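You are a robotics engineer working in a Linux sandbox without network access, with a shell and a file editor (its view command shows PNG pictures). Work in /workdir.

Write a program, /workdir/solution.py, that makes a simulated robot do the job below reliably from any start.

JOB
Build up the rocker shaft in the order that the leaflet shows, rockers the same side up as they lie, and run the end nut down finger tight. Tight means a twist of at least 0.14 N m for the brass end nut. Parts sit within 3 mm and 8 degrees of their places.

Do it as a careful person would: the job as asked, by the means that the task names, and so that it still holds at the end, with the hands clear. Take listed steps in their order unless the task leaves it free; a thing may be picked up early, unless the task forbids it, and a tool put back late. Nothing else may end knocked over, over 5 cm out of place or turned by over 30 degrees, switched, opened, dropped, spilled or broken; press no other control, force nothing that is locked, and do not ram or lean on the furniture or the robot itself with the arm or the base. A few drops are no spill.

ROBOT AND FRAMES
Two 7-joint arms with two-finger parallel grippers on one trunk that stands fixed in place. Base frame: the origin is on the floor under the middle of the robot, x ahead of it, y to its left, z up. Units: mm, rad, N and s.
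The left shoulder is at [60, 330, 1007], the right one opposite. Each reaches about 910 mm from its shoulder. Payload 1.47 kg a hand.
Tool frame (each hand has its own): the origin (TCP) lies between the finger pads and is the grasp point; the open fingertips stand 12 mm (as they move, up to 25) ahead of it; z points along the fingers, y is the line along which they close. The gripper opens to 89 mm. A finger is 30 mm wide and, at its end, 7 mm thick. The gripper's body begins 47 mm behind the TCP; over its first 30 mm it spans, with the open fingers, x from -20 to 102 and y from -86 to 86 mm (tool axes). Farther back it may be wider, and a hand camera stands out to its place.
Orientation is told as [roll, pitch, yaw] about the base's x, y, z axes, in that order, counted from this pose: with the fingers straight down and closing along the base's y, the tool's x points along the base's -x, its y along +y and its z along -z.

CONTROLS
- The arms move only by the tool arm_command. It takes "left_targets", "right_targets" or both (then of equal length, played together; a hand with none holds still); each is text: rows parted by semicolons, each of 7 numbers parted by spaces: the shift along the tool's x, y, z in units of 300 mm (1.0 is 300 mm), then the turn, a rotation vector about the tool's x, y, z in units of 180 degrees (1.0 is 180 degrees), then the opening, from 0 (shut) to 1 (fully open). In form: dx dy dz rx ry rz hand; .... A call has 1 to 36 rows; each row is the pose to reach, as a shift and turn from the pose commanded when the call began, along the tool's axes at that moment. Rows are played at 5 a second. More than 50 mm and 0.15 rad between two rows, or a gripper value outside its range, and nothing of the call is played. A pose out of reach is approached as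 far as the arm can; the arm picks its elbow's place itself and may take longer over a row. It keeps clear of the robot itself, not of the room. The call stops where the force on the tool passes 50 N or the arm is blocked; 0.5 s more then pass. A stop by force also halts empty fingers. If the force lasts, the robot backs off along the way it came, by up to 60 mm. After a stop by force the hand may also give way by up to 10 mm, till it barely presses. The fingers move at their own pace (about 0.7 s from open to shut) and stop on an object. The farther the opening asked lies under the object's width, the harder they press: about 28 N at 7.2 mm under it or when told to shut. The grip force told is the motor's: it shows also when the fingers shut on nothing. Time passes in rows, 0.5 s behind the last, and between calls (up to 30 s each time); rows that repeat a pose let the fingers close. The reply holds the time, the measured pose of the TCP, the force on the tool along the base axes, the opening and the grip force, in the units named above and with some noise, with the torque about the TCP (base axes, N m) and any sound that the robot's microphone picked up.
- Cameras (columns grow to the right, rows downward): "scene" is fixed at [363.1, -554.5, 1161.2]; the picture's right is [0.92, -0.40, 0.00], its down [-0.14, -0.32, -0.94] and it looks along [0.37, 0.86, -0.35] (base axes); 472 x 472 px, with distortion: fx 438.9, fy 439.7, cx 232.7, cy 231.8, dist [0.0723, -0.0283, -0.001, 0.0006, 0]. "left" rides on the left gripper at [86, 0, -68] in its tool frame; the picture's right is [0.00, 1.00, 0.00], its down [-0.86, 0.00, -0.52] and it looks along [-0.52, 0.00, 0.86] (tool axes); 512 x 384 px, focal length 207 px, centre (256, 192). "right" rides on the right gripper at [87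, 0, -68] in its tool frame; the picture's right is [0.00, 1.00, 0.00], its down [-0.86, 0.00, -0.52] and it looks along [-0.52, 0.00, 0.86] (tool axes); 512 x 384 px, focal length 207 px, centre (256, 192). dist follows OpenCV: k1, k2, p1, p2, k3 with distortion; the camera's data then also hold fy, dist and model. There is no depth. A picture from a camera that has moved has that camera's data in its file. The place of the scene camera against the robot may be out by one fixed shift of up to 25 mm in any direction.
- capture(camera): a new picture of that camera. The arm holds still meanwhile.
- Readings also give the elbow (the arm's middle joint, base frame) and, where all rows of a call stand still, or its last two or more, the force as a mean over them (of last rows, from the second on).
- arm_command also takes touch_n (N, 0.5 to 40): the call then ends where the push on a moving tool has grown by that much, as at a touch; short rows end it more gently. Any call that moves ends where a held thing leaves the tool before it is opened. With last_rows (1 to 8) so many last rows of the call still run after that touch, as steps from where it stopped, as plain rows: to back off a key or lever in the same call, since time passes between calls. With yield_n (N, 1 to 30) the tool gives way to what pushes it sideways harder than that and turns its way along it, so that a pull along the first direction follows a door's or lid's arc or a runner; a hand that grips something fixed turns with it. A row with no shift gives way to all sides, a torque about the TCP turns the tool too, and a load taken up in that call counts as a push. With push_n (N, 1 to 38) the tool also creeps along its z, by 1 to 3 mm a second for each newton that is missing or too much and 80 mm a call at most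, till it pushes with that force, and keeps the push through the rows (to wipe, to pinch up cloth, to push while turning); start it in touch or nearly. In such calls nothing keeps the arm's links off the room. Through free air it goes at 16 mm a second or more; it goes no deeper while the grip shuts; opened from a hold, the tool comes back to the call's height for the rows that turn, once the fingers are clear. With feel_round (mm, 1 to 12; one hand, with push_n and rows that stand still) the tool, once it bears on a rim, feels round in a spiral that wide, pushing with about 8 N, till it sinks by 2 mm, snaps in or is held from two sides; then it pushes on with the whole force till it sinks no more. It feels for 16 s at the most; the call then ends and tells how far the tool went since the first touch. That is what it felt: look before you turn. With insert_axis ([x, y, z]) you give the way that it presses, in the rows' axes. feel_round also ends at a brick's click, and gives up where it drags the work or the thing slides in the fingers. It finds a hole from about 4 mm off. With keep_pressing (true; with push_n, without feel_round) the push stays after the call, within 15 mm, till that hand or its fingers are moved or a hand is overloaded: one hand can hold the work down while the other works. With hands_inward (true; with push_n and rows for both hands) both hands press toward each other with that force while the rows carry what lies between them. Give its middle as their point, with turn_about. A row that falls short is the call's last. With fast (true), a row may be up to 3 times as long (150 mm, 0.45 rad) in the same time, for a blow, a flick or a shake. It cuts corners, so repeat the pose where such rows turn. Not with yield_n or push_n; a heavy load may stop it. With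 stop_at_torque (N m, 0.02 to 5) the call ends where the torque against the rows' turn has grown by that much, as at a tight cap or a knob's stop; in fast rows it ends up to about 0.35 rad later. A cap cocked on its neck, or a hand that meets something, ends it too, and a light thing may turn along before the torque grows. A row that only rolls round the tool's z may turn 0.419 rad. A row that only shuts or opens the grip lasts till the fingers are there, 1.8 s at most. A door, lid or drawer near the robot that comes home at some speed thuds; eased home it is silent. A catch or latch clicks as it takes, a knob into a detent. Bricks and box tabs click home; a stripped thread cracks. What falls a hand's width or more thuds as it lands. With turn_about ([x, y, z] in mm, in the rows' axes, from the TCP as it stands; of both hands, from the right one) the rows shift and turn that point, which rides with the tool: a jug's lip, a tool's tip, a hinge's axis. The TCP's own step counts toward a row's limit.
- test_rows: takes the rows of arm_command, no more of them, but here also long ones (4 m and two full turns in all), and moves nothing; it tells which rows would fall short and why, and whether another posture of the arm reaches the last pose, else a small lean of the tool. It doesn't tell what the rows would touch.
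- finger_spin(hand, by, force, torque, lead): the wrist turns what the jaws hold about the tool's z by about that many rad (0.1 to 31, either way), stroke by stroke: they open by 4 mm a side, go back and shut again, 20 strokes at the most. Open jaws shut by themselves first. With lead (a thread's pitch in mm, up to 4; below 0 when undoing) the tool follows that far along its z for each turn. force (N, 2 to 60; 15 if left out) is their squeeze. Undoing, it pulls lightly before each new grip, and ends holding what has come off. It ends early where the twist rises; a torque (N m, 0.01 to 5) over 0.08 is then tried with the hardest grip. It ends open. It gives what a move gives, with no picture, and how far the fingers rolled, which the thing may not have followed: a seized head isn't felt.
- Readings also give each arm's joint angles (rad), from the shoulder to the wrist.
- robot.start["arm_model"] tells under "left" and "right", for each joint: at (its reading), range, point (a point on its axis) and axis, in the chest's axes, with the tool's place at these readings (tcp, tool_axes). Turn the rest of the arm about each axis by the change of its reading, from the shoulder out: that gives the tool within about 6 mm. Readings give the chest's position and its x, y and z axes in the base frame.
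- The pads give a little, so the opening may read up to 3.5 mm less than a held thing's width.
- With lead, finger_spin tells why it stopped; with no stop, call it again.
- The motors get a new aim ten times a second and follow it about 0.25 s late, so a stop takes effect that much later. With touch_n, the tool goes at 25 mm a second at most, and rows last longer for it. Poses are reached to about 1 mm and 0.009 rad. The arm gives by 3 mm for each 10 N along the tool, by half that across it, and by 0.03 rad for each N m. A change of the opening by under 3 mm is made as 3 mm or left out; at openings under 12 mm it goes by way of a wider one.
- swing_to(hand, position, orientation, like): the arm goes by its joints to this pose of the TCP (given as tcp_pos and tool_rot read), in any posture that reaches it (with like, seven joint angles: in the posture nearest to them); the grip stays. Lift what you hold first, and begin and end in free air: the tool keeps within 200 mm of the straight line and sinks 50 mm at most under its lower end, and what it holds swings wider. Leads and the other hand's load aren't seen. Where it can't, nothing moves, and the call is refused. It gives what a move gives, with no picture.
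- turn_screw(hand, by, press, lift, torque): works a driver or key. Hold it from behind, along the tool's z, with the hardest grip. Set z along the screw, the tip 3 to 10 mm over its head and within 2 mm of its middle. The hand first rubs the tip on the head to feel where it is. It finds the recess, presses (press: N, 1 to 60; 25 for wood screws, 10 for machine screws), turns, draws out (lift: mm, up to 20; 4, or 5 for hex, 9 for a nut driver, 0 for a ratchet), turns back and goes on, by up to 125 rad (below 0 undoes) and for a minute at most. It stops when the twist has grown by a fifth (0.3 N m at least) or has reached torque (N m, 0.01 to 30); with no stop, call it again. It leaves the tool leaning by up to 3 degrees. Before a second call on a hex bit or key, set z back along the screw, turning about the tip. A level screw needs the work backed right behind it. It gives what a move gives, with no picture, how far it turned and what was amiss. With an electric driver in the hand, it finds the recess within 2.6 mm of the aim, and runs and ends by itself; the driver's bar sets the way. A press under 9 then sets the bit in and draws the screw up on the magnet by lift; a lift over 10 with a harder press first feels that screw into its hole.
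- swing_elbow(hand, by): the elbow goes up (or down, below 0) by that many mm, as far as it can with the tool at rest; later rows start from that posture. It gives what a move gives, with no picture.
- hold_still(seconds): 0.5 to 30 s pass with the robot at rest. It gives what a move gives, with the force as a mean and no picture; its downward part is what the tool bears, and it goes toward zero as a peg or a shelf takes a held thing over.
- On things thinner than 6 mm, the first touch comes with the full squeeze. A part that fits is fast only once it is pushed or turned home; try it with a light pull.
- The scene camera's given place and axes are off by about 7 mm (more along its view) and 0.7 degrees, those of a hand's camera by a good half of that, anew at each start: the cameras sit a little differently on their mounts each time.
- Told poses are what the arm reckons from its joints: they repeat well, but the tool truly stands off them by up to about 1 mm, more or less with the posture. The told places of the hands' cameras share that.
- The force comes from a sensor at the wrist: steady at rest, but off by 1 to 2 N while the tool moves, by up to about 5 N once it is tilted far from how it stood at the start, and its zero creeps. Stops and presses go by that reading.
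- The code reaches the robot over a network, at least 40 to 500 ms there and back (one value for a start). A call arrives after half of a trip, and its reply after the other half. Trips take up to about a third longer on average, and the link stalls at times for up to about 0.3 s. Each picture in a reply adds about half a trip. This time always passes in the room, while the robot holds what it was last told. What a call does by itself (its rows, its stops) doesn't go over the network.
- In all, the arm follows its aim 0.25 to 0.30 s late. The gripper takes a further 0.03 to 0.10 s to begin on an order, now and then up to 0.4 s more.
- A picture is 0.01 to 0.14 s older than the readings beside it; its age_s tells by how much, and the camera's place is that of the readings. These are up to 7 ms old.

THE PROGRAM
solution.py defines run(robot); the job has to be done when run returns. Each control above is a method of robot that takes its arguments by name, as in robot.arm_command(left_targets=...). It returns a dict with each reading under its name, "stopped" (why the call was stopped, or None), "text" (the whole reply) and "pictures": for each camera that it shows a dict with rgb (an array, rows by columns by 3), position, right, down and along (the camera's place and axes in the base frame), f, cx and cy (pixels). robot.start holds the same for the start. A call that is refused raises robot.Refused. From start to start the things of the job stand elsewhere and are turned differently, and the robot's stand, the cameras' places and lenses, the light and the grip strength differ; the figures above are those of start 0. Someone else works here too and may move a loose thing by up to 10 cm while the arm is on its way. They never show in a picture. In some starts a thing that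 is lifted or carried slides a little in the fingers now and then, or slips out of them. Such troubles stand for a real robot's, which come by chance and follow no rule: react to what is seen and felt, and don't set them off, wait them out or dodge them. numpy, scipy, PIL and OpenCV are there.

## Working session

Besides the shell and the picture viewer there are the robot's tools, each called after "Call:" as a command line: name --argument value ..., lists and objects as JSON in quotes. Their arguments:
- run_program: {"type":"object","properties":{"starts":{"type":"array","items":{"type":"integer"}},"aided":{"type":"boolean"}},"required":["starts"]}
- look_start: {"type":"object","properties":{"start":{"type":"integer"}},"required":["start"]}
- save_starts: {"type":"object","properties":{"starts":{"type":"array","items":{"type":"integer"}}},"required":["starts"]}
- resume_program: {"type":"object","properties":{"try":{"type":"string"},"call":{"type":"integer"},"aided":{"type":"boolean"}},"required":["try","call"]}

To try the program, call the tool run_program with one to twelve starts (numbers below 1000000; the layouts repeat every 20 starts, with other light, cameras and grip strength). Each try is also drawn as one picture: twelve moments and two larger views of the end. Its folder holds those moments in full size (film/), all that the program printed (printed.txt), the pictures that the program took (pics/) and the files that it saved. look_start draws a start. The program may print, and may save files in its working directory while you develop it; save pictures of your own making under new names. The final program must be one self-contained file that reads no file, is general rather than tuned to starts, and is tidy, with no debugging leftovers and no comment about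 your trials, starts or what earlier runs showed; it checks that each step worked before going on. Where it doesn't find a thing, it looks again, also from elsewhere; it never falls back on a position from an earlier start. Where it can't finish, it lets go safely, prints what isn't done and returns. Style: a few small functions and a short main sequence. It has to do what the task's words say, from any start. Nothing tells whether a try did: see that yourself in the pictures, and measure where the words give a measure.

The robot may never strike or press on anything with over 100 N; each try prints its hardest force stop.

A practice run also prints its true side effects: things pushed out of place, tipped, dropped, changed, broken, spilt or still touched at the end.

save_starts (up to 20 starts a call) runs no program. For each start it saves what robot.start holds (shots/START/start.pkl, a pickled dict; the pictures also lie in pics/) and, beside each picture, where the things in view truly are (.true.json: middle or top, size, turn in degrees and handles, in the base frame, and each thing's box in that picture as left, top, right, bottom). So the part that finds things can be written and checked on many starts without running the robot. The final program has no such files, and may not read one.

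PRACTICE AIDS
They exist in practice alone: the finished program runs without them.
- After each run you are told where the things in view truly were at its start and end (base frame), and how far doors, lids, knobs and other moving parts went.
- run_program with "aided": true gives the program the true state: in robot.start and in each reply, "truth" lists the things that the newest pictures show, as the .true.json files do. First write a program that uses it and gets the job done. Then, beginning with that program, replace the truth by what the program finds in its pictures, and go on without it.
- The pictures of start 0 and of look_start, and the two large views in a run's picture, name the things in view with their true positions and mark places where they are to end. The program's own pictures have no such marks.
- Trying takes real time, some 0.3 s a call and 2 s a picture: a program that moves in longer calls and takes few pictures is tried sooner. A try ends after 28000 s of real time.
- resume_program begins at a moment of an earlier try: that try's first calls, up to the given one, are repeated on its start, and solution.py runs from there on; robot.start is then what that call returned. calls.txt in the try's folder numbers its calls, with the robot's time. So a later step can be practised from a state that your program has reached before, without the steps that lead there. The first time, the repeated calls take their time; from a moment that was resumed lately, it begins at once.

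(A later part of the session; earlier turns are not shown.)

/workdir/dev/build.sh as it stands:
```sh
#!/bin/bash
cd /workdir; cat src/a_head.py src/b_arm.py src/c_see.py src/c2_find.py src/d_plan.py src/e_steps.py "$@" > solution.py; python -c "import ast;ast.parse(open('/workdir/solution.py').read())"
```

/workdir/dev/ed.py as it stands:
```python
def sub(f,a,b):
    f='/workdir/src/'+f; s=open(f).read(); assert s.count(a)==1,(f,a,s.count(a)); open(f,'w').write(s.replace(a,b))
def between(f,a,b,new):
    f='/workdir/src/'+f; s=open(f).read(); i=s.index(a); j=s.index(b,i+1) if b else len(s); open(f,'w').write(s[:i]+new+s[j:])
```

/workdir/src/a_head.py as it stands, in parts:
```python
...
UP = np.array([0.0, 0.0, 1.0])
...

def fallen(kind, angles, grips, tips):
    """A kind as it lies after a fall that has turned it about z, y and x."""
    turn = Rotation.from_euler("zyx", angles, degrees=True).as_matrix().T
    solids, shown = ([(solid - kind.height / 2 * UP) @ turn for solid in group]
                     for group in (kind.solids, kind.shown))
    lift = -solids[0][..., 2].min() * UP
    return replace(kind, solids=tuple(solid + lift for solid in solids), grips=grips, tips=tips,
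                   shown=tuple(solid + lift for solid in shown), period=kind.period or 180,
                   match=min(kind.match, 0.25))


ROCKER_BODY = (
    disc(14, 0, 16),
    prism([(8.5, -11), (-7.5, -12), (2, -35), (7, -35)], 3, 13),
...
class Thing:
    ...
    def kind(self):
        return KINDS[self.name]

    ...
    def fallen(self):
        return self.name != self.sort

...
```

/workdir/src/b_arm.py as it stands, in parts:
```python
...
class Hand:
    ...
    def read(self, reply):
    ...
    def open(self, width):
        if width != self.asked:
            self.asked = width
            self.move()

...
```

```bash
cd /workdir; cat src/c2_find.py
```

```text
def best_fit(views, guesses, steps=(2, 2, 0, 4)):
    """The guess that fits the thing's colour best, set onto the edges in the views."""
    rough = max((settle(views, guess, colour_step, steps, 3) for guess in guesses),
                key=lambda thing: thing.score)
    fine = settle(views, rough, edge_step, np.multiply(steps, 0.4), 4)
    return settle(views, fine, colour_step, (0, 0, 0, 0), 1)


@lru_cache
def templates(name, cell):
    """For each heading, weights that are high on a thing's footprint and low round it."""
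    found = {}
    for heading in range(0, int(KINDS[name].period) or 1, 15):
        mask = np.zeros((57, 57), np.uint8)
        for solid in Thing(name, np.zeros(3), heading).solids(shown=True):
            cv2.fillConvexPoly(mask, footprint(solid / cell + 28), 1)
        ring = cv2.dilate(mask, np.ones((9, 9))) - cv2.dilate(mask, np.ones((3, 3)))
        cv2.circle(mask, (28, 28), 7 // cell, 0, -1)
        found[heading] = np.float32(mask / mask.sum() - ring / ring.sum())
    return found


def grid_round(middle, reach, cell):
    ticks = np.arange(-reach, reach + 1, cell)
    return middle + np.dstack(np.meshgrid(ticks, ticks, 0.0))


def search(view, name, spots, count=1, allowed=True):
    """Things of a kind on a square grid of spots, from the likeliest few places."""
    kind, cell = KINDS[name], spots[0, 1, 0] - spots[0, 0, 0]
    pixels = view.project(spots + (kind.shown or kind.solids)[0][..., 2].mean() * UP)
    colour, weights = sample(view.colours[kind.colours], pixels), templates(name, round(cell))
    scores = np.array([cv2.filter2D(colour, -1, image) for image in weights.values()])
    best, found = scores.max(0) * sample(view.free, pixels) * allowed, []
    while len(found) < count and best.max() > 0.15:
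        row, column = np.unravel_index(best.argmax(), best.shape)
        cv2.circle(best, (int(column), int(row)), 11, 0, -1)
        heading = list(weights)[scores[:, row, column].argmax()]
        guesses = [Thing(name, spots[row, column], heading + turn) for turn in {0, kind.period / 2}]
        found.append(best_fit([view], guesses, (cell, cell, 0, 4)))
    return [thing for thing in found if thing.score > kind.match]


def red_patches(view):
    """The ways from the camera to the larger red patches in its picture."""
    red = (view.logs[..., 0] - view.logs[..., 1:].max(2) > 0.42) & (view.free > 0)
    red = cv2.morphologyEx(red.astype(np.uint8), cv2.MORPH_CLOSE, np.ones((7, 7)))
    stats, middles = cv2.connectedComponentsWithStats(red)[2:]
    rays = [view.axes @ np.r_[middle - view.centre, view.focal]
            for middle in middles[1:][stats[1:, cv2.CC_STAT_AREA] > 150]]
    return [ray / np.linalg.norm(ray) for ray in rays]


def find_stand(views):
    """The stand, from its red plate in two pictures; the label on the plate tells its heading."""
    def label_brightness(stand):
        label = np.array([stand.at(x, y, PLATE_TOP) for x in (-58, -52) for y in range(-30, 31, 5)])
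        return sum(sample(view.logs, view.project(label)).mean() for view in views)

    stands = []
    for rays in product(*map(red_patches, views)):
        ranges = np.linalg.lstsq(np.c_[rays[0], -rays[1]], views[1].eye - views[0].eye, rcond=None)[0]
        a, b = (view.eye + ray * length for view, ray, length in zip(views, rays, ranges))
        if np.linalg.norm(a - b) < 30 and 150 < min(ranges) and max(ranges) < 1100:
            if all(view.learn_wood(a) for view in views):
                guesses = [Thing("stand", (a + b) / 2 + rise * UP, heading)
                           for rise in (-8, 0, 8) for heading in range(0, 90, 15)]
                stands.append(best_fit(views, guesses, (4, 4, 4, 4)))
    stand = max(stands, key=lambda thing: thing.score, default=None)
    if stand and stand.score > stand.kind.match and all(view.learn_wood(stand.pos) for view in views):
        return max((replace(stand, heading=wrap(stand.heading + turn)) for turn in (0, 90, 180, 270)),
                   key=label_brightness)
    return None


def find_board(views, stand):
    """The board under the stand, its x axis pointing away from the robot."""
    boards = [board for view in views for board in search(view, "board", grid_round(stand.pos, 600, 15))]
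    if not boards:
        return None
    rough = max(boards, key=lambda board: board.score)
    board = best_fit(views, [replace(rough, pos=rough.at(0, y, 0)) for y in range(-72, 73, 24)], (4, 4, 0, 0.5))
    return replace(board, heading=wrap(board.heading, 180))


def find_parts(view, bench):
    """The loose parts on and round the board."""
    view.hide(bench.column())
    spots = bench.ground(grid_round(bench.board.pos, 440, 2))
    ahead = (spots - bench.board.pos) @ toward(bench.board.heading)
    return [part for name in bench.expected()
            for part in search(view, name, spots, 8, (ahead > -225) & (ahead < 190))]


def locate(view, bench, part):
    """A part as a close view shows it; None if it is not about where it was, or is something else."""
    def merit(fit):
        return fit.score * settle([view], fit, edge_step, (0, 0, 0, 0), 1).score

    names = [name for name in bench.expected() if KINDS[name].colours == part.kind.colours]
    spots = grid_round(part.pos, 10, 10).reshape(-1, 3)
    best = max((best_fit([view], [Thing(name, spot, part.heading + turn) for spot in spots])
                for name in names for turn in {0, KINDS[name].period / 2}), key=merit)
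    if best.sort != part.sort or best.score < best.kind.match:
        return None
    turn = wrap(best.heading - part.heading, best.kind.period) if best.kind.period else 0.0
    return replace(best, heading=part.heading + turn)


def read_seat(view, bench, seat, within=60, play=1.5):
    """The part as it sits at this seat on the shaft, turned by so much at most; None if it is not there."""
    rest = bench.stand.pos[2] + SHAFT_TOP - seat.pos[2]
    if rest > seat.kind.height:
        view.hide([seat.pos + disc(9, seat.kind.height, rest)])
    turns = range(-within, within + 1, 15) if seat.kind.period else [0]
    part = best_fit([view], [replace(seat, heading=seat.heading + turn) for turn in turns], (play, play, 0, 4))
    return part if part.score > 0.8 * seat.kind.match else None


def read_stack(view, bench, seat):
    """The part at this seat and the one under it, as they sit; None for what is not seen."""
    top = read_seat(view, bench, seat)
    if top is None or not bench.top().kind.period:
        return top, None
    view.hide(top.solids())
    return top, read_seat(view, bench, bench.top().in_line_with(top), within=30, play=0.6)
```

```bash
cd /workdir; cat src/d_plan.py
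```

```text
# ---------------------------------------------------------------- planning

class Relief:
    """How high things stand over each spot of the bench, with a margin that is wider for tall ones."""
    SPAN = 700

    def __init__(self, board, things, margin):
        self.corner = board.pos[:2] - self.SPAN
        leaflet = board.pos + block(190, 600, -600, 600, 0, 270) @ spin(board.heading).T
        solids = [leaflet] + [solid for thing in [board, *things] for solid in thing.solids()]
        tops = np.full((2 * self.SPAN,) * 2, board.pos[2] - BOARD_THICKNESS, np.float32)
        for solid in sorted(solids, key=lambda solid: solid[..., 2].max()):
            cv2.fillConvexPoly(tops, footprint(solid - [*self.corner, 0]), float(solid[..., 2].max()))
        narrow, wide = (cv2.getStructuringElement(cv2.MORPH_ELLIPSE, (2 * by + 1,) * 2)
                        for by in (margin, margin + 5))
        tall = np.where(tops > board.pos[2] + 35, tops, tops.min())
        self.tops = np.maximum(cv2.dilate(tops, narrow), cv2.dilate(tall, wide))

    def under(self, points):
        cells = np.clip(np.round(points[..., :2] - self.corner), 0, 2 * self.SPAN - 1).astype(int)
        return self.tops[cells[..., 1], cells[..., 0]]

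    def clearance(self, points):
        """How far the points stay above everything, at the least."""
        return (points[:, 2] - self.under(points)).min()


class Bench:
    """What is known of the work: the stand, its board, the parts on the shaft and the loose ones."""

    def __init__(self, hands, stand, board):
        self.hands, self.stand, self.board = hands, stand, board
        self.fitted, self.seen = [], []
        self.mishaps = set()  # the sorts of parts with which something has gone wrong
        self.misses = []  # the parts and grips where the fingers took no hold
        self.measured = False  # whether the stand's place is known from close by
        self.aims = {}  # for a hand and its lean: where it sees the shaft, from the stand's middle

    def seat(self, name, index=None):
        """Where a part is to sit; by default on top of those that are fitted."""
        level = FIRST_SEAT + sum(KINDS[below].height for below in self.fitted[:index])
        return Thing(name, self.stand.at(0, 0, SHOULDER if name == "nut" else level), self.stand.heading)

    def expected(self):
        """The kinds to look for: the parts, after a mishap also as they may have fallen."""
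        return [name for name in KINDS if name in ORDER or name.split(",")[0] in self.mishaps]

    def loose(self, sort=None):
        """The parts that were seen lying about, no more of a sort than are still to be fitted."""
        left, parts = Counter(ORDER[len(self.fitted):]), []
        for part in sorted(self.seen, key=lambda part: -part.score):
            if left[part.sort] > 0 and all(part.distance(other) > 22 for other in parts):
                left[part.sort] -= 1
                parts.append(part)
        return sorted((part for part in parts if sort in (None, part.sort)), key=lambda part: part.pos[0])

    def lacks(self, sort):
        return len(self.loose(sort)) < ORDER[len(self.fitted):].count(sort)

    def missed(self, part):
        """The grips that took no hold of the part where it lies."""
        return [grip for other, grip in self.misses if other.distance(part) < 15]

    def forget(self, part):
        self.seen = [other for other in self.seen if other.distance(part) > 22]

    def over_shaft(self, seat):
        return replace(seat, pos=np.r_[seat.pos[:2], self.stand.pos[2] + SHAFT_TOP + HEADROOM])

    def stack(self):
        return [self.seat(name, index) for index, name in enumerate(self.fitted)]

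    def top(self):
        return self.stack()[-1] if self.fitted else Thing("foot", self.stand.at(0, 0, FIRST_SEAT - 1))

    def column(self):
        """The solids of the shaft and of all that is on it."""
        return self.stand.solids()[1:] + [solid for part in self.stack() for solid in part.solids()]

    def relief(self, without=None, margin=2):
        others = [part for part in self.loose() if not without or part.distance(without) > 22]
        return Relief(self.board, [self.stand, *self.stack(), *others], margin)

    def ground(self, spots):
        """The spots, set down on the bench, the board or the stand's plate."""
        tops = np.minimum(Relief(self.board, [self.stand], 0).under(spots), self.stand.pos[2] + PLATE_TOP)
        return np.concatenate([spots[..., :2], tops[..., None]], -1)

    def side_of(self, thing):
        """The hand on whose side of the stand a thing lies."""
        return self.hands[int((thing.pos - self.stand.pos) @ toward(self.board.heading + 90) < 0)]


def arm_points(hand, joints, width):
    """Points on the outside of the hand and the forearm in a posture."""
    pos, axes, points, _ = hand.chain.forward(joints)
    spine = np.vstack([np.linspace(points[3], points[4], 25), np.linspace(points[4], points[6], 8)])
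    ring = disc(55, -50, 0, corners=20)[0] * [[[1, 1, 0.4]], [[0.6, 0.6, 1]]]
    forearm = (spine[:, None] + ring.reshape(-1, 3)).reshape(-1, 3)
    return np.vstack([pos + hand_points(round(width)) @ axes.T, forearm])


@dataclass(frozen=True)
class Grip:
    """How a hand holds a part."""
    hand: Hand
    heading: float  # of the hand, less that of the part
    point: tuple
    width: float
    lean: float
    play: float = 14.0  # between the open fingers and the part
    slack: tuple = (0.0, 0.0)  # how far ahead of its best place and above it the hand closes
    carries: bool = True  # onto the shaft, rather than only to a better place
    tips: bool = False  # the part over on its way, by leaning the other way when it sets it down

    @property
    def tipped(self):
        return replace(self, lean=-self.lean) if self.tips else self

    def pose(self, part):
        """The TCP and the tool's axes, the hand ending just over the part's underside."""
        heading = part.heading + self.heading
        axes = tool_axes(heading, self.lean)
        over = 1.5 - (hand_points(self.width) @ axes[2]).min() + self.slack[1]
        ahead = 7.0 * self.lean / LEAN - self.slack[0]
        return part.at(*self.point, over) - ahead * toward(heading), axes

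    def awkwardness(self, part):
        return abs(wrap(part.heading + self.heading + 55 * self.hand.outward))

    def hover(self, part, relief, like):
        """The posture from which the hand comes down round the part; None where it cannot."""
        pos, axes = self.pose(part)
        for width in (self.width + self.play, self.width):
            if relief.clearance(pos + hand_points(width) @ axes.T) < 0.5:
                return None
        for joints in sorted(self.hand.chain.postures(pos, axes), key=lambda it: abs(it - like).max()):
            if relief.clearance(arm_points(self.hand, joints, self.width)) > -1:
                above = self.hand.chain.solve(pos + HOVER * UP, axes, joints)
                if above is not None:
                    return above
        return None


def grips(bench, part, leans, plays=(14, 8)):
    """The ways to hold a part, the easier first."""
    found = [Grip(hand, *grip, lean, play) for hand in bench.hands for grip in part.kind.grips
             for lean in leans for play in plays]
    return sorted(found, key=lambda grip: (grip.hand is not bench.side_of(part), -grip.play,
                                           grip.awkwardness(part)))


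def gate_to(bench, grip, seat):
    """The posture beside the shaft's end from which a grip gets to a seat; None if there is none."""
    chain = grip.hand.chain
    pos, axes = grip.pose(bench.over_shaft(seat))
    back = (chain.points[0] - pos if grip.lean == 0 else -axes[:, 2]) * [1, 1, 0]
    for joints in chain.postures(pos, axes):
        gate = chain.solve(pos + 110 * back / np.linalg.norm(back), axes, joints)
        if gate is not None and chain.solve(*grip.pose(seat), joints) is not None:
            return gate
    return None


def seat_for(bench, grip, name):
    """The next seat, turned to suit the hand where the part is round; None if it is out of reach."""
    seats = [bench.seat(name)]
    if KINDS[name].period < 360:
        seats = [replace(seats[0], heading=-grip.hand.outward * way - grip.heading) for way in (60, 30, 120)]
    return next((seat for seat in seats if gate_to(bench, grip, seat) is not None), None)


def carrying_grip(bench, part, relief):
    """A grip that takes the part from where it lies onto the shaft, and its posture over the part."""
    for grip in grips(bench, part, [0 if part.name == "nut" else LEAN]):
        if not grip.point[1] and grip.hover(part, relief, grip.hand.rest) is not None:
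            seat = seat_for(bench, grip, part.name)
            if seat:
                return grip, grip.hover(part, relief, gate_to(bench, grip, seat))
    return None


def first_to_move(bench, part, relief, options):
    """The first of these grips that can bring the part to a free place, and its posture over the part."""
    missed = [grip.heading for grip in bench.missed(part)]
    for grip in sorted(options, key=lambda grip: missed.count(grip.heading)):
        grip = replace(grip, carries=False)
        hover = grip.hover(part, relief, grip.hand.rest)
        if hover is not None and free_place(bench, grip, part, hover):
            return grip, hover
    return None


def working_grip(bench, part, relief):
    """A grip that brings the part on: onto the shaft or, where it has fallen over, toward upright."""
    if not part.fallen:
        return carrying_grip(bench, part, relief)
    return first_to_move(bench, part, relief, [replace(grip, tips=True) for grip in grips(bench, part, [LEAN])
                                               if grip.heading in part.kind.tips])


def shifting_grip(bench, part, relief):
    """A grip that only moves the part from an awkward place to a better one."""
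    slacks = (0, 0), (-4, 0), (0, 5), (-8, 0), (-4, 5), (0, 10)
    return first_to_move(bench, part, relief, [replace(grip, slack=slack) for slack in slacks
                                               for grip in grips(bench, part, (20, 0, LEAN))])


def free_place(bench, grip, part, like):
    """A clear place to which a grip can bring a part, and its posture there; None if there is none."""
    relief, roomy = bench.relief(part, margin=5), bench.relief(part, margin=20)
    spots = [bench.board.at(x, y, 0) for x in (-115, -80, -45, -10) for y in range(-280, 281, 20)]
    spots.sort(key=lambda spot: np.linalg.norm(spot - part.pos))
    turns = [grip.hand.outward * way - grip.heading for way in (70, 105, 140)] if grip.tips else (0, 30, -30, 60, -60)
    for spot, turn in product(spots, turns):
        place = Thing(part.name, spot, bench.stand.heading + turn)
        if roomy.clearance(np.vstack([solid.reshape(-1, 3) for solid in place.solids()]) * [1, 1, 0] + spot[2] * UP) > -1:
            hover = grip.tipped.hover(place, relief, like)
            if hover is not None and (grip.tips or working_grip(bench, place, relief)):
                return place, hover
    return None


def choose(bench, name):
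    """A loose part of this sort, a grip for it and the posture over it."""
    def rank(option):
        part, planner = option
        can_wait = not part.fallen and part.distance(bench.stand) > NEAR
        return can_wait, (planner is shifting_grip) != bool(bench.missed(part))

    for part, planner in sorted(product(bench.loose(name), (working_grip, shifting_grip)), key=rank):
        if plan := planner(bench, part, bench.relief(part)):
            return part, *plan
    raise Trouble(f"no {name} was found within reach")


def travel(bench, hand, goal):
    """Swings the arm to a posture, by a detour nearer the robot where something is in the way."""
    def clear(route, relief):
        for joints in np.vstack([np.linspace(a, b, 30) for a, b in zip([hand.joints] + route, route)]):
            points = arm_points(hand, joints, hand.width)
            if hand.grip:
                points = np.vstack([points, hand.chain.forward(joints)[0] + disc(38, -32, 0)[0]])
            if relief.clearance(points) < 5:
                return False
        return True

    def detours(joints):
        pos, axes = hand.chain.forward(joints)[:2]
        found = [hand.chain.solve(np.array([pos[0] - by, pos[1], bench.stand.pos[2] + 305]), axes, joints)
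                 for by in ((0, 80, 170) if hand.grip else (40, 200))]
        if not hand.grip:
            found.append(np.r_[hand.rest[:4], joints[4:]])
        return [[]] + [[way] for way in found if way is not None and abs(way[2]) < 1.0]

    def length(route):
        return np.linalg.norm(np.diff([hand.joints] + route, axis=0), axis=1).sum() + len(route)

    if goal is None:
        raise Trouble(f"the {hand.side} arm cannot reach far enough")
    routes = sorted((out + back + [goal] for out in detours(hand.joints) for back in detours(goal)), key=length)
    reliefs = (bench.relief(margin=margin) for margin in (15, 2))
    free = (route for relief in reliefs for route in routes if clear(route, relief))
    if not any(all(map(hand.swing, route)) for route in islice(free, 4)):
        raise Trouble(f"the {hand.side} arm found no free way")
```

```bash
cd /workdir; cat src/e_steps.py
```

```text
# ---------------------------------------------------------------- looking round

def park(bench, hand):
    """Draws a hand back in front of its shoulder."""
    if np.linalg.norm(hand.pos - hand.home) > 20:
        travel(bench, hand, hand.rest)


def go(bench, hand, joints):
    """Brings one arm to a posture with the other one out of its way."""
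    for other in bench.hands:
        if other is not hand:
            park(bench, other)
    travel(bench, hand, joints)


def find_work(hands):
    """Looks ahead with both hands till the stand and its board are found."""
    for inward, lean in ((40, 30), (10, 30), (60, 10), (20, 0), (40, 20)):
        for hand in hands:
            hand.swing(hand.posture(hand.home, -inward * hand.outward, lean))
        views = [hand.look() for hand in hands]
        stand = find_stand(views)
        board = stand and find_board(views, stand)
        if board:
            bench = Bench(hands, stand, board)
            with suppress(Trouble):
                measure_stand(bench)
                return bench
            withdraw(bench)
    raise Trouble("the stand was not found")


def follow_stand(bench, view):
    """Takes note where the view shows that the stand has been moved; tells whether it has."""
    old = bench.stand
    here = best_fit([view], [old], (2, 2, 0, 1))
    for new in search(view, "stand", grid_round(old.pos, 200, 4)):
        turn = wrap(new.heading - old.heading, 90)
        if new.score > 1.15 * here.score and (new.distance(old) > 9 or abs(turn) > 4):
            bench.stand, bench.measured = replace(new, heading=old.heading + turn), False
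    return bench.stand is not old


def survey(bench, hand, lookout):
    """Looks over the hand's side of the board from one of three places."""
    lookouts = [(-75, 240, 248), (-140, 200, 240), (-100, 320, 200)]
    joints = [hand.posture(bench.board.at(x, y * hand.outward, z), bench.board.heading - 90 * hand.outward, 5)
              for x, y, z in np.roll(lookouts, -lookout, 0)]
    go(bench, hand, next((found for found in joints if found is not None), None))
    hand.open(hand.FULL_OPENING)
    view = hand.look()
    follow_stand(bench, view)
    bench.seen = ([part for part in bench.seen if bench.side_of(part) is not hand]
                  + [part for part in find_parts(view, bench) if bench.side_of(part) is hand])


def look_for(bench, name, attempt):
    """Looks where the parts of a sort were; while one is lacking, on both sides and from elsewhere."""
    for lookout in range(attempt, attempt + 3):
        sides = bench.hands if bench.lacks(name) else [bench.side_of(part) for part in bench.loose(name)]
        for hand in bench.hands:
            if hand in sides:
                survey(bench, hand, lookout)
        if not bench.lacks(name):
            return


def look_down_on(bench, grip, seat):
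    """Goes over a seat, the open fingers on both sides of the shaft, and takes a picture."""
    hand = grip.hand
    go(bench, hand, gate_to(bench, grip, seat))
    hand.open(grip.width + 20)
    pos, axes = grip.pose(seat)
    hand.move(pos + HOVER * UP, axes)
    return hand.look()


def back_off(hand):
    """Draws the hand away from the shaft."""
    back = hand.axes[:, 0] * [1, 1, 0]
    hand.move(hand.pos + 100 * back / np.linalg.norm(back))


def look_at_shaft(bench, grip, name):
    """A picture from over the seat that a part of this kind would take next."""
    view = look_down_on(bench, grip, seat_for(bench, grip, name))
    back_off(grip.hand)
    return view


def measure_stand(bench):
    """Sets the stand's place and heading right, at first also its height, from a look with each hand."""
    free, fits = np.array([1, 1, not bench.fitted]), []
    guesses = [replace(bench.stand, pos=bench.stand.pos + shift)
               for shift in np.unique(free * list(product((-9, 0, 9), repeat=3)), axis=0)]
    for hand in bench.hands:
        view = look_at_shaft(bench, Grip(hand, 0, (0, 0), 60, LEAN), "collar")
        view.hide(bench.column())
        fits.append(best_fit([view], guesses, (*2.5 * free, 0.5)))
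    print("STAND", [(fit.pos, fit.heading, fit.score) for fit in fits])
    if min(fit.score for fit in fits) < bench.stand.kind.match or np.ptp([fit.pos for fit in fits], 0).max() > 14:
        raise Trouble("the stand is not where it was")
    pos = np.mean([fit.pos for fit in fits], 0)
    bench.measured = np.linalg.norm(pos - bench.stand.pos) < 8
    bench.stand, bench.aims = Thing("stand", pos, np.mean([fit.heading for fit in fits])), {}
    bench.board = replace(bench.board, pos=np.r_[bench.board.pos[:2], pos[2]])


def take_aim(bench, grip, name):
    """Looks at the shaft just as the hand looks at a loose part, so that its errors cancel."""
    top = read_seat(look_at_shaft(bench, grip, name), bench, bench.top())
    if top is None:
        bench.measured = False
        raise Trouble("the shaft is not where it was")
    bench.aims[grip.hand, grip.lean] = (top.pos - bench.stand.pos) * [1, 1, 0]
    print("AIM", bench.aims[grip.hand, grip.lean], top.score)


# ---------------------------------------------------------------- taking parts

def let_go(hand, width):
    hand.grip = None
    hand.open(width)
    hand.move(hand.pos + HOVER * UP)


def close_on(grip, part, to=0.0):
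    """Comes down round a part and shuts the fingers; tells whether nothing was felt in the way."""
    hand = grip.hand
    pos, axes = grip.pose(part)
    hand.open(grip.width + grip.play)
    hand.move(pos + 35 * UP, axes)
    for _ in range(2):
        if hand.move(pos, axes, step=4, touch_n=5) or hand.pos[2] < pos[2] + (3 if grip.carries else 7):
            hand.open(to)
            miss = hand.pos - pos
            ahead = miss @ toward(part.heading + grip.heading)
            hand.grip = replace(grip, slack=(grip.slack[0] + ahead, grip.slack[1] + miss[2]))
            hand.load = part
            return True
    return False


def look_closely(bench, part, grip, hover):
    """Brings the open hand over a loose part; returns the part as it is seen from there."""
    go(bench, grip.hand, hover)
    grip.hand.open(grip.width + grip.play)
    found = locate(grip.hand.look(), bench, part)
    bench.forget(part)
    if found is None:
        raise Trouble(f"the {part.name} is not where it was")
    print("FOUND", found.name, found.pos, found.heading, found.score, grip.heading, grip.lean, grip.play, grip.slack)
    bench.seen.append(found)
    return found


def pick_up(bench, part, grip):
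    """Takes a loose part and lifts it, drawing it out from under the stack first where it lies close."""
    hand, gap = grip.hand, part.distance(bench.stand)
    if not close_on(grip, part) or not hand.holds_true():
        bench.misses.append((part, grip))
        let_go(hand, grip.width + grip.play)
        raise Trouble(f"the {part.sort} did not come between the fingers")
    bench.forget(part)
    bench.misses.clear()
    if gap < NEAR:
        hand.move(hand.pos + (part.pos - bench.stand.pos) * [1, 1, 0] * (NEAR / gap - 1) + 5 * UP, touch_n=8)
    hand.move(hand.pos + HOVER * UP)
    hand.check_hold()


def lay_down(bench, hand):
    """Sets the held part down on a clear place of the board or, failing that, right below the hand."""
    grip, low = hand.grip, np.r_[hand.pos[:2], bench.board.pos[2]]
    with suppress(Trouble):
        place, hover = free_place(bench, grip, hand.load, hand.joints) or (None, None)
        travel(bench, hand, hover)
        low, axes = grip.tipped.pose(place)
        hand.move(low + 45 * UP, axes)
        bench.seen.append(place)
    hand.move(low, step=3, touch_n=4)
    let_go(hand, max(hand.width, grip.width) + grip.play)


def empty_hands(bench):
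    for hand in bench.hands:
        if hand.grip and hand.width > 4:
            lay_down(bench, hand)
        elif hand.grip:
            hand.grip = None
            hand.open(45)


def withdraw(bench):
    empty_hands(bench)
    for hand in bench.hands:
        with suppress(Trouble):
            park(bench, hand)


def fetch(bench, name, attempt):
    """Picks up a part of this sort, ready for the shaft; returns the hand that holds it."""
    look_for(bench, name, attempt)
    for looks in range(8):
        if not bench.measured:
            measure_stand(bench)
        part, grip, hover = choose(bench, name)
        if grip.carries and (grip.hand, grip.lean) not in bench.aims:
            take_aim(bench, grip, name)
        found = look_closely(bench, part, grip, hover)
        if found.name != part.name or found.distance(part) > 10 or abs(found.heading - part.heading) > 12:
            if grip.carries or looks < 3:
                continue
            found = part
        if grip.hover(found, bench.relief(found), hover) is not None:
            pick_up(bench, found, grip)
            if grip.carries:
                return grip.hand
            lay_down(bench, grip.hand)
            if grip.tips:
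                look_for(bench, name, attempt)
    raise Trouble(f"the {name} lies awkwardly")


# ---------------------------------------------------------------- fitting parts

def bring_over_shaft(bench, hand):
    """Holds the part just over the shaft's end; returns its seat as this hand sees it."""
    grip = replace(hand.grip, slack=(0, 0))
    seat = seat_for(bench, grip, hand.load.name)
    travel(bench, hand, seat and gate_to(bench, grip, seat))
    hand.check_hold()
    if follow_stand(bench, hand.look()):
        raise Trouble("the stand has been moved")
    seat = replace(seat, pos=seat.pos + bench.aims[hand, grip.lean])
    hand.move(*hand.grip.pose(bench.over_shaft(seat)))
    return seat


def slide_on(bench, hand, seat):
    """Feels the held part onto the shaft and carries it down; tells whether it got to its seat."""
    def level():
        return hand.pos[2] - low[2] + bottom

    def sink(to, **options):
        hand.move(np.r_[aim, low[2] + to - bottom], axes, **options)

    low, axes = hand.grip.pose(seat)
    aim, bottom = low[:2], seat.pos[2] - bench.stand.pos[2]
    for radius in (4, 6, 8):
        if hand.holds() and level() > SHOULDER - 6:
            sink(max(bottom, SHOULDER - 16), step=2.5, touch_n=3)
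        if hand.holds() and level() > SHOULDER - 6:
            hand.feel_down(radius)
            aim = hand.pos[:2]
    for _ in range(3):
        if hand.holds() and bottom + 1.5 < level() <= SHOULDER - 6:
            sink(bottom + 0.5, step=6, touch_n=8)
    return level() < min(bottom + 8, SHOULDER - 9)


def lift_off(bench, hand, seat):
    """Draws the held part back up and off the shaft; tells whether it came."""
    pos, axes = hand.grip.pose(bench.over_shaft(seat))
    for _ in range(3):
        if hand.holds() and hand.move(np.r_[hand.pos[:2], pos[2] + 8], axes, step=6, touch_n=8):
            back_off(hand)
            return True
    return False


def release(grip, part):
    """Lets go of a part on the shaft and draws back; returns a picture from over it."""
    hand = grip.hand
    hand.grip = None
    hand.open(grip.width + 14)
    pos, axes = grip.pose(part)
    if hand.pos[2] > pos[2] + HOVER:
        hand.move(pos + HOVER * UP, axes, step=6, touch_n=6)
    else:
        hand.move(np.r_[hand.pos[:2], pos[2] + HOVER], axes)
    view = hand.look()
    back_off(hand)
    return view


def misturn(bench, part):
    return wrap(bench.stand.heading - part.heading) if part and part.kind.period else 0.0


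def straighten(bench, top, under=None):
    """Turns the top part, or the one under it, toward its heading.

    Returns the two as they sit then; None for the top one if its seat is felt to be bare.
    """
    def turned(part):
        return replace(part, heading=part.heading + np.clip(misturn(bench, part), -40, 40))

    part = under or top
    for grip in grips(bench, part, [LEAN], [14]):
        suits = grip.width > 40 if under else not grip.point[1]
        if suits and all(gate_to(bench, grip, it) is not None for it in (part, turned(part))):
            hand = grip.hand
            top = read_seat(look_down_on(bench, grip, part), bench, top, within=0) or top
            part = under.in_line_with(top) if under else top
            bare = close_on(grip, part, to=grip.width - 9) and hand.width < grip.width - 6 and not under
            if hand.holds_true():
                part = turned(part)
                pos, axes = hand.grip.pose(part)
                hand.move(pos + 0.5 * UP, axes)
                top = top if under else part
            seen, under = read_stack(release(grip, part), bench, top)
            print("STRAIGHTENED", part.name, misturn(bench, seen), misturn(bench, under), bare)
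            return None if bare else seen or top, under
    return top, under


def true_up(bench, top, under):
    """Sets the newly fitted part straight, and the one under it if that has been turned with it."""
    for _ in range(8):
        if top and abs(misturn(bench, under)) > 5:
            top, under = straighten(bench, top, under)
        elif abs(misturn(bench, top)) > 4:
            top, under = straighten(bench, top)
    return top, under


def fit_part(bench, hand):
    """Puts the held part on the shaft, turned as the leaflet shows; tells whether it sits straight."""
    grip, name = hand.grip, hand.load.name
    seat = bring_over_shaft(bench, hand)
    carried = slide_on(bench, hand, seat)
    if not carried and lift_off(bench, hand, seat):
        del bench.aims[hand, LEAN]
        raise Trouble(f"the {name} did not go down the shaft")
    top, under = read_stack(release(grip, seat), bench, seat)
    print("SEATED", name, top and (top.pos - seat.pos, misturn(bench, top), top.score), misturn(bench, under))
    if carried and top:
        bench.aims[hand, LEAN] += (top.pos - seat.pos) / 2
    else:
        top, under = straighten(bench, top or seat)
    top, under = true_up(bench, top, under)
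    if not top:
        raise Trouble(f"the {name} fell beside the shaft")
    return max(abs(misturn(bench, top)), abs(misturn(bench, under))) < 8


def run_down(hand, seat):
    """Sets the held nut on the thread and turns it down; tells whether it has come up tight."""
    low, axes = hand.grip.pose(seat)
    hand.move(low + 4 * UP, axes, step=1.5, touch_n=3)
    rise = hand.pos[2] - low[2]
    print("TOUCH", hand.pos - low)
    for _ in range(8):
        if hand.width < hand.grip.width - 3 or rise > SHAFT_TOP - SHOULDER + 2.3:
            break
        rolled, tight = hand.screw(10)
        rise -= THREAD_PITCH * rolled / (2 * np.pi)
        print("SPIN rolled", rolled, tight, rise, hand.pos - low, hand.width)
        if tight:
            return rise < 4
        hand.move(low + max(rise, 0.5) * UP)
    return False


def fit_nut(bench, hand):
    """Runs the held nut down; tells whether it is tight."""
    grip = hand.grip
    seat = bring_over_shaft(bench, hand)
    tight = run_down(hand, seat)
    if not tight:
        hand.open(0)
        if lift_off(bench, hand, seat):
            raise Trouble("the nut did not take the thread")
    if not read_seat(release(grip, seat), bench, seat) or not tight:
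        raise Trouble("the nut is not tight on the shaft")
    return True


def add_part(bench, name):
    """Fetches the next part and fits it, trying anew where that goes wrong."""
    for attempt in range(12):
        try:
            right = (fit_nut if name == "nut" else fit_part)(bench, fetch(bench, name, attempt))
            break
        except Trouble as trouble:
            print(f"{trouble}; trying again")
            bench.mishaps.add(name)
            empty_hands(bench)
    else:
        raise Trouble(f"the {name} could not be fitted")
    if not right:
        raise Trouble(f"the {name} does not sit straight")
    bench.fitted.append(name)


def run(robot):
    bench = None
    try:
        bench = find_work([Hand(robot, side) for side in ("left", "right")])
        for name in ORDER:
            add_part(bench, name)
        print("The rocker shaft is built up and its nut is tight.")
    except (Trouble, robot.Refused) as trouble:
        left = ORDER[len(bench.fitted):] if bench else ORDER
        print(f"Not done: {trouble}. Still to be fitted: {', '.join(left)}.")
    if bench:
        withdraw(bench)
```

```bash
cd /workdir; cat dev/v14.py; cat dev/rec.py; cat dev/chaos.py; ls runs | tail -30; cat dev/summ.py
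```

```text
# survey detection of fallen parts, and the best phantom of the same sort
exec(open('dev/vis.py').read())
for n in KINDS:
    if ',' in n: KINDS[n]=replace(KINDS[n],match=0.05)
SORT={'bla':'black rocker','blu':'blue rocker','yel':'spring'}
for run in sorted(sum((glob.glob(a) for a in sys.argv[1:]),[])):
    hands,L=load(run); done=set()
    for e in L[:2]: view_of(hands,e).learn_wood(STAND.pos)
    for e in L:
        if not e['who'].endswith('survey'): continue
        for t in e['truth']:
            s=SORT.get(t['name'][:3]); c=np.array(t['centre'])
            if not s or t['tilt']<5 or (t['tilt']>175 and s=='spring') or (c[1]>160)!=(e['side']=='left') or c[2]>800: continue
            key=(tuple((c/8).round()),tuple((np.array(e['pic']['position'])/30).round()))
            if key in done: continue
            done.add(key)
            b=Bench(list(hands.values()),STAND,BRD); b.fitted=e['fitted']; b.mishaps={s}
            P=[p for p in find_parts(view_of(hands,e),b) if p.sort==s and b.side_of(p).side==e['side']]
            hit=[p for p in P if np.hypot(*(p.pos-c)[:2])<18]
            ph=[p for p in P if all(np.hypot(*(p.pos-u['centre'])[:2])>24 for u in e['truth'] if SORT.get(u['name'][:3])==s)]
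            f=lambda Q: '%s %.2f'%((lambda p:(p.name.split(', ')[-1],p.score))(max(Q,key=lambda p:p.score))) if Q else '-'
            print(run[5:],e['n'],s,t['tilt'],c[:2].astype(int),'hit',f(hit),'| phantom',f(ph),max(ph,key=lambda p:p.score).pos[:2].astype(int) if ph else '',flush=True)
# ---- recorder
import pickle, sys, traceback
class Recorder:
    def __init__(s): s.log=[]; s.truth=None; s.n=0; s.t=0
    def bind(s, robot): s.robot=robot; s.start=robot.start; s.Refused=robot.Refused; s.last=robot.start; s.truth=robot.start.get('truth'); pickle.dump(robot.start,open('start.pkl','wb')); return s
    def __getattr__(s, name):
        def call(**kw):
            s.n+=1
            who='>'.join(f.name for f in traceback.extract_stack()[:-1] if f.name not in('call','run','<module>','real_run','move','look','fit_part','_run_module_as_main','_run_code'))[-60:]
            try: r=getattr(s.robot,name)(**kw)
            except s.Refused as e:
                print('   #%d %s REFUSED %s'%(s.n,who,e)); raise
            if r.get('truth') is not None: s.truth=r['truth']
            if name=='capture':
                fr=sys._getframe(2); loc={k:(v.name,v.pos,v.heading) for k,v in fr.f_locals.items() if isinstance(v,Thing)}
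                b=fr.f_locals.get('bench')
                s.log.append(dict(n=s.n,who=who,side=kw['camera'],pic={k:v for k,v in r['pictures'][kw['camera']].items() if k!='rgb'},read={k:v for k,v in s.last.items() if k not in('pictures','truth','text')},truth=r.get('truth'),things=loc,fitted=list(b.fitted) if b else []))
                pickle.dump(s.log,open('log.pkl','wb')); print('   #%d %s picture'%(s.n,who))
            else:
                s.last=r; side=kw.get('hand') or ('left' if 'left_targets' in kw else 'right')
                snd=[l for l in r['text'].split('\n') if 'heard' in l]
                print('   #%d t%.0f %s %s %s p%s w%.1f F%s q%s %s %s'%(s.n,r['t'],who,side[0],name[:5],np.round(r[side+'_tcp_pos'],1).tolist(),r[side+'_width'],np.round(r[side+'_wrist_force'],1).tolist(),np.round(r[side+'_joint angles'],1).tolist(),r['stopped'] or '',snd or ''))
            return r
        return call
REC=Recorder()
real_run=run
def run(robot):
    try: real_run(REC.bind(robot))
    except Exception: traceback.print_exc(file=sys.stdout)
    print('end t',REC.last['t'],' '*2500)
# ---- emulated mishaps
RNG=np.random.default_rng(int(time.time()*1000)%100000) if 'time' in globals() else np.random.default_rng()
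def drop_towards(hand,goal,share):
    """open the fingers on the way to goal"""
    start=hand.pos.copy(); d=goal-start; w=hand.grip.width
    n=max(2,int(np.linalg.norm(d)/30)+1); k=int(share*n); fr=hand.axes
    rows=[[*(fr.T@d*(i+1)/n/300),0,0,0,0 if i<k else (w+16)/89] for i in range(n)]
    hand.read(REC.arm_command(**{hand.side+'_targets':'; '.join(' '.join('%.5f'%v for v in r) for r in rows)}))
    hand.asked=w+16; hand.open(0); hand.look()
    print('CHAOS dropped',hand.load.name,(start+share*d).round(),[(t['name'][:5],t['centre'],t['yaw'],t['tilt']) for t in REC.truth if 'leaf' not in t['name'] and hand.load.name.split()[0] in t['name'].replace('alloy','').replace('end','')])
COUNT=Counter()
_bos=bring_over_shaft
def bring_over_shaft(bench,hand):
    key=len(bench.fitted); COUNT[key]+=1; r=RNG.random() if COUNT[key]==1 else 1
    if r<PCHAOS[0]:
        grip=replace(hand.grip,slack=(0,0)); seat=seat_for(bench,grip,hand.load.name); gate=gate_to(bench,grip,seat)
        if RNG.random()<0.5:
            travel(bench,hand,gate); seat=replace(seat,pos=seat.pos+bench.aims[hand,grip.lean])
            drop_towards(hand,hand.grip.pose(bench.over_shaft(seat))[0],RNG.random()*0.8)
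            return seat
        if hand.load.name!='nut':
            drop_towards(hand,hand.chain.forward(gate)[0],RNG.random()); hand.check_hold()
    return _bos(bench,hand)
_so=slide_on
def slide_on(bench,hand,seat):
    if COUNT[len(bench.fitted)]==1 and hand.holds() and RNG.random()<PCHAOS[1]:
        pos,axes=hand.grip.pose(replace(bench.over_shaft(seat),heading=seat.heading+RNG.uniform(-25,25)))
        hand.move(pos-8*UP,axes,step=2,touch_n=3); hand.open(hand.grip.width+14); hand.open(0); print('CHAOS released at top')
    return _so(bench,hand,seat)
_co=close_on
def close_on(grip,part,to=0.):
    if grip.carries and part.pos[2]<770 and RNG.random()<PCHAOS[2]:
        lean=grip.lean+RNG.uniform(6,16)*(1 if grip.lean==0 else -1); print('CHAOS tilted',part.name,round(lean-grip.lean))
        ok=_co(replace(grip,lean=lean),part)
        if ok:
            h=grip.hand; h.grip=replace(h.grip,lean=grip.lean); h.move(h.pos+25*UP); h.move(h.pos,grip.pose(part)[1]); h.move(h.pos-10*UP)
        return ok
    return _co(grip,part,to)
PCHAOS=(0.25,0.2,0.15)
016_start14
017_start0
017_start1
017_start2
017_start4
017_start5
017_start6
018_start4
019_start12
019_start16
019_start18
019_start19
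019_start20
019_start21
019_start22
019_start24
019_start25
019_start26
019_start27
019_start3
020_start2
020_start26
020_start27
020_start9
021_start2
021_start26
021_start9
022_start2
022_start26
022_start9
import sys,re
for run in sys.argv[1:]:
    L=open(run+'/printed.txt').read().split('\n'); out=[]; n=0
    for l in L:
        m=re.match(r'   #(\d+)',l)
        if m:
            n=int(m[1])
            if 'feel_down' in l: out.append('F')
            if 'REFUSED' in l: out.append('R')
            if 'left the tool' in l: out.append('\n    #%d LOST %s'%(n,l.split()[2][-40:]+' '+re.search(r'p\[.*?\]',l)[0]))
            continue
        l=re.sub(r'np.float64|array','',l); l=re.sub(r'(\d\.\d)\d+',r'\1',l); l=re.sub(r' +',' ',l).strip()
        if l.startswith('FOUND') and ',' in l.split('[')[0]: out.append('\n    #%d %s |'%(n,l[:100])); continue
        if not l or l.startswith('STATE spoilt') or l.startswith('SEEN') or l.startswith('FOUND') or l.startswith('File') or l.startswith('~') or l.startswith('^'): continue
        if l.startswith('SEATED'):
            m=re.search(r'\]\), \(?(-?[\d.e-]+)\)?,.*\) (-?[\d.e-]+)',l); out.append('%s:%.0f/%.0f'%(l.split()[1][:3],-float(m[1]),-float(m[2])) if m else l)
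        elif l.startswith('AIM') or l.startswith('STAND'): pass
        elif l.startswith('SPIN'): out.append('spin'+(re.search(r'rolled[^|]*',l) or [''])[0][6:70])
        else: out.append('\n    #%d %s |'%(n,l[:230]))
    print(run,' '.join(out))
```

```bash
cd /workdir; cat > /tmp/e.py <<'EOF'
exec(open('dev/ed.py').read())
between('src/a_head.py','def fallen(kind','ROCKER_BODY = (','''def fallen(kind, angles, grips, tips):
    """A kind as it lies after a fall that has turned it about z, y and x."""
    turn = Rotation.from_euler("zyx", angles, degrees=True).as_matrix().T
    solids, shown = ([(solid - kind.height / 2 * UP) @ turn for solid in group]
                     for group in (kind.solids, kind.shown))
    lift = -solids[0][..., 2].min() * UP
    return replace(kind, grips=grips, tips=tips, period=kind.period or 180,
                   solids=tuple(solid + lift for solid in solids),
                   shown=tuple(solid + lift for solid in shown),
                   match=0.35 if kind.colours == "blue" else 0.2)


''')
sub('src/d_plan.py','''        for part in sorted(self.seen, key=lambda part: -part.score):
''','''        # The nut would pass for a spring on its side, so such springs are counted last.
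        for part in sorted(self.seen, key=lambda it: (it.name == "spring, on its side", -it.score)):
''')
EOF
cat dev/ed.py; python /tmp/e.py; sed -n 84,102p src/a_head.py; dev/build.sh dev/rec.py
```

```text
def sub(f,a,b):
    f='/workdir/src/'+f; s=open(f).read(); assert s.count(a)==1,(f,a,s.count(a)); open(f,'w').write(s.replace(a,b))
def between(f,a,b,new):
    f='/workdir/src/'+f; s=open(f).read(); i=s.index(a); j=s.index(b,i+1) if b else len(s); open(f,'w').write(s[:i]+new+s[j:])

def hub_grips(width, headings):
    return tuple((heading, (0.0, 0.0), width) for heading in headings)


def fallen(kind, angles, grips, tips):
    """A kind as it lies after a fall that has turned it about z, y and x."""
    turn = Rotation.from_euler("zyx", angles, degrees=True).as_matrix().T
    solids, shown = ([(solid - kind.height / 2 * UP) @ turn for solid in group]
                     for group in (kind.solids, kind.shown))
    lift = -solids[0][..., 2].min() * UP
    return replace(kind, solids=tuple(solid + lift for solid in solids), grips=grips, tips=tips,
                   shown=tuple(solid + lift for solid in shown), period=kind.period or 180,
                   match=min(kind.match, 0.25))


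ROCKER_BODY = (
    disc(14, 0, 16),
    prism([(8.5, -11), (-7.5, -12), (2, -35), (7, -35)], 3, 13),Traceback (most recent call last):
  File "/tmp/e.py", line 2, in <module>
    between('src/a_head.py','def fallen(kind','ROCKER_BODY = (','''def fallen(kind, angles, grips, tips):
    ~~~~~~~^^^^^^^^^^^^^^^^^^^^^^^^^^^^^^^^^^^^^^^^^^^^^^^^^^^^^^^^^^^^^^^^^^^^^^^^^^^^^^^^^^^^^^^^^^^^^^
        """A kind as it lies after a fall that has turned it about z, y and x."""
        ^^^^^^^^^^^^^^^^^^^^^^^^^^^^^^^^^^^^^^^^^^^^^^^^^^^^^^^^^^^^^^^^^^^^^^^^^
    ...<9 lines>...
    
    
    ''')
    ^^^^
  File "<string>", line 4, in between
FileNotFoundError: [Errno 2] No such file or directory: '/workdir/src/src/a_head.py'
```

```bash
cd /workdir; sed -i "s#'src/#'#" /tmp/e.py; python /tmp/e.py; sed -n 86,100p src/a_head.py; dev/build.sh dev/rec.py
```

```text
    return tuple((heading, (0.0, 0.0), width) for heading in headings)


def fallen(kind, angles, grips, tips):
    """A kind as it lies after a fall that has turned it about z, y and x."""
    turn = Rotation.from_euler("zyx", angles, degrees=True).as_matrix().T
    solids, shown = ([(solid - kind.height / 2 * UP) @ turn for solid in group]
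                     for group in (kind.solids, kind.shown))
    lift = -solids[0][..., 2].min() * UP
    return replace(kind, grips=grips, tips=tips, period=kind.period or 180,
                   solids=tuple(solid + lift for solid in solids),
                   shown=tuple(solid + lift for solid in shown),
                   match=0.35 if kind.colours == "blue" else 0.2)
```

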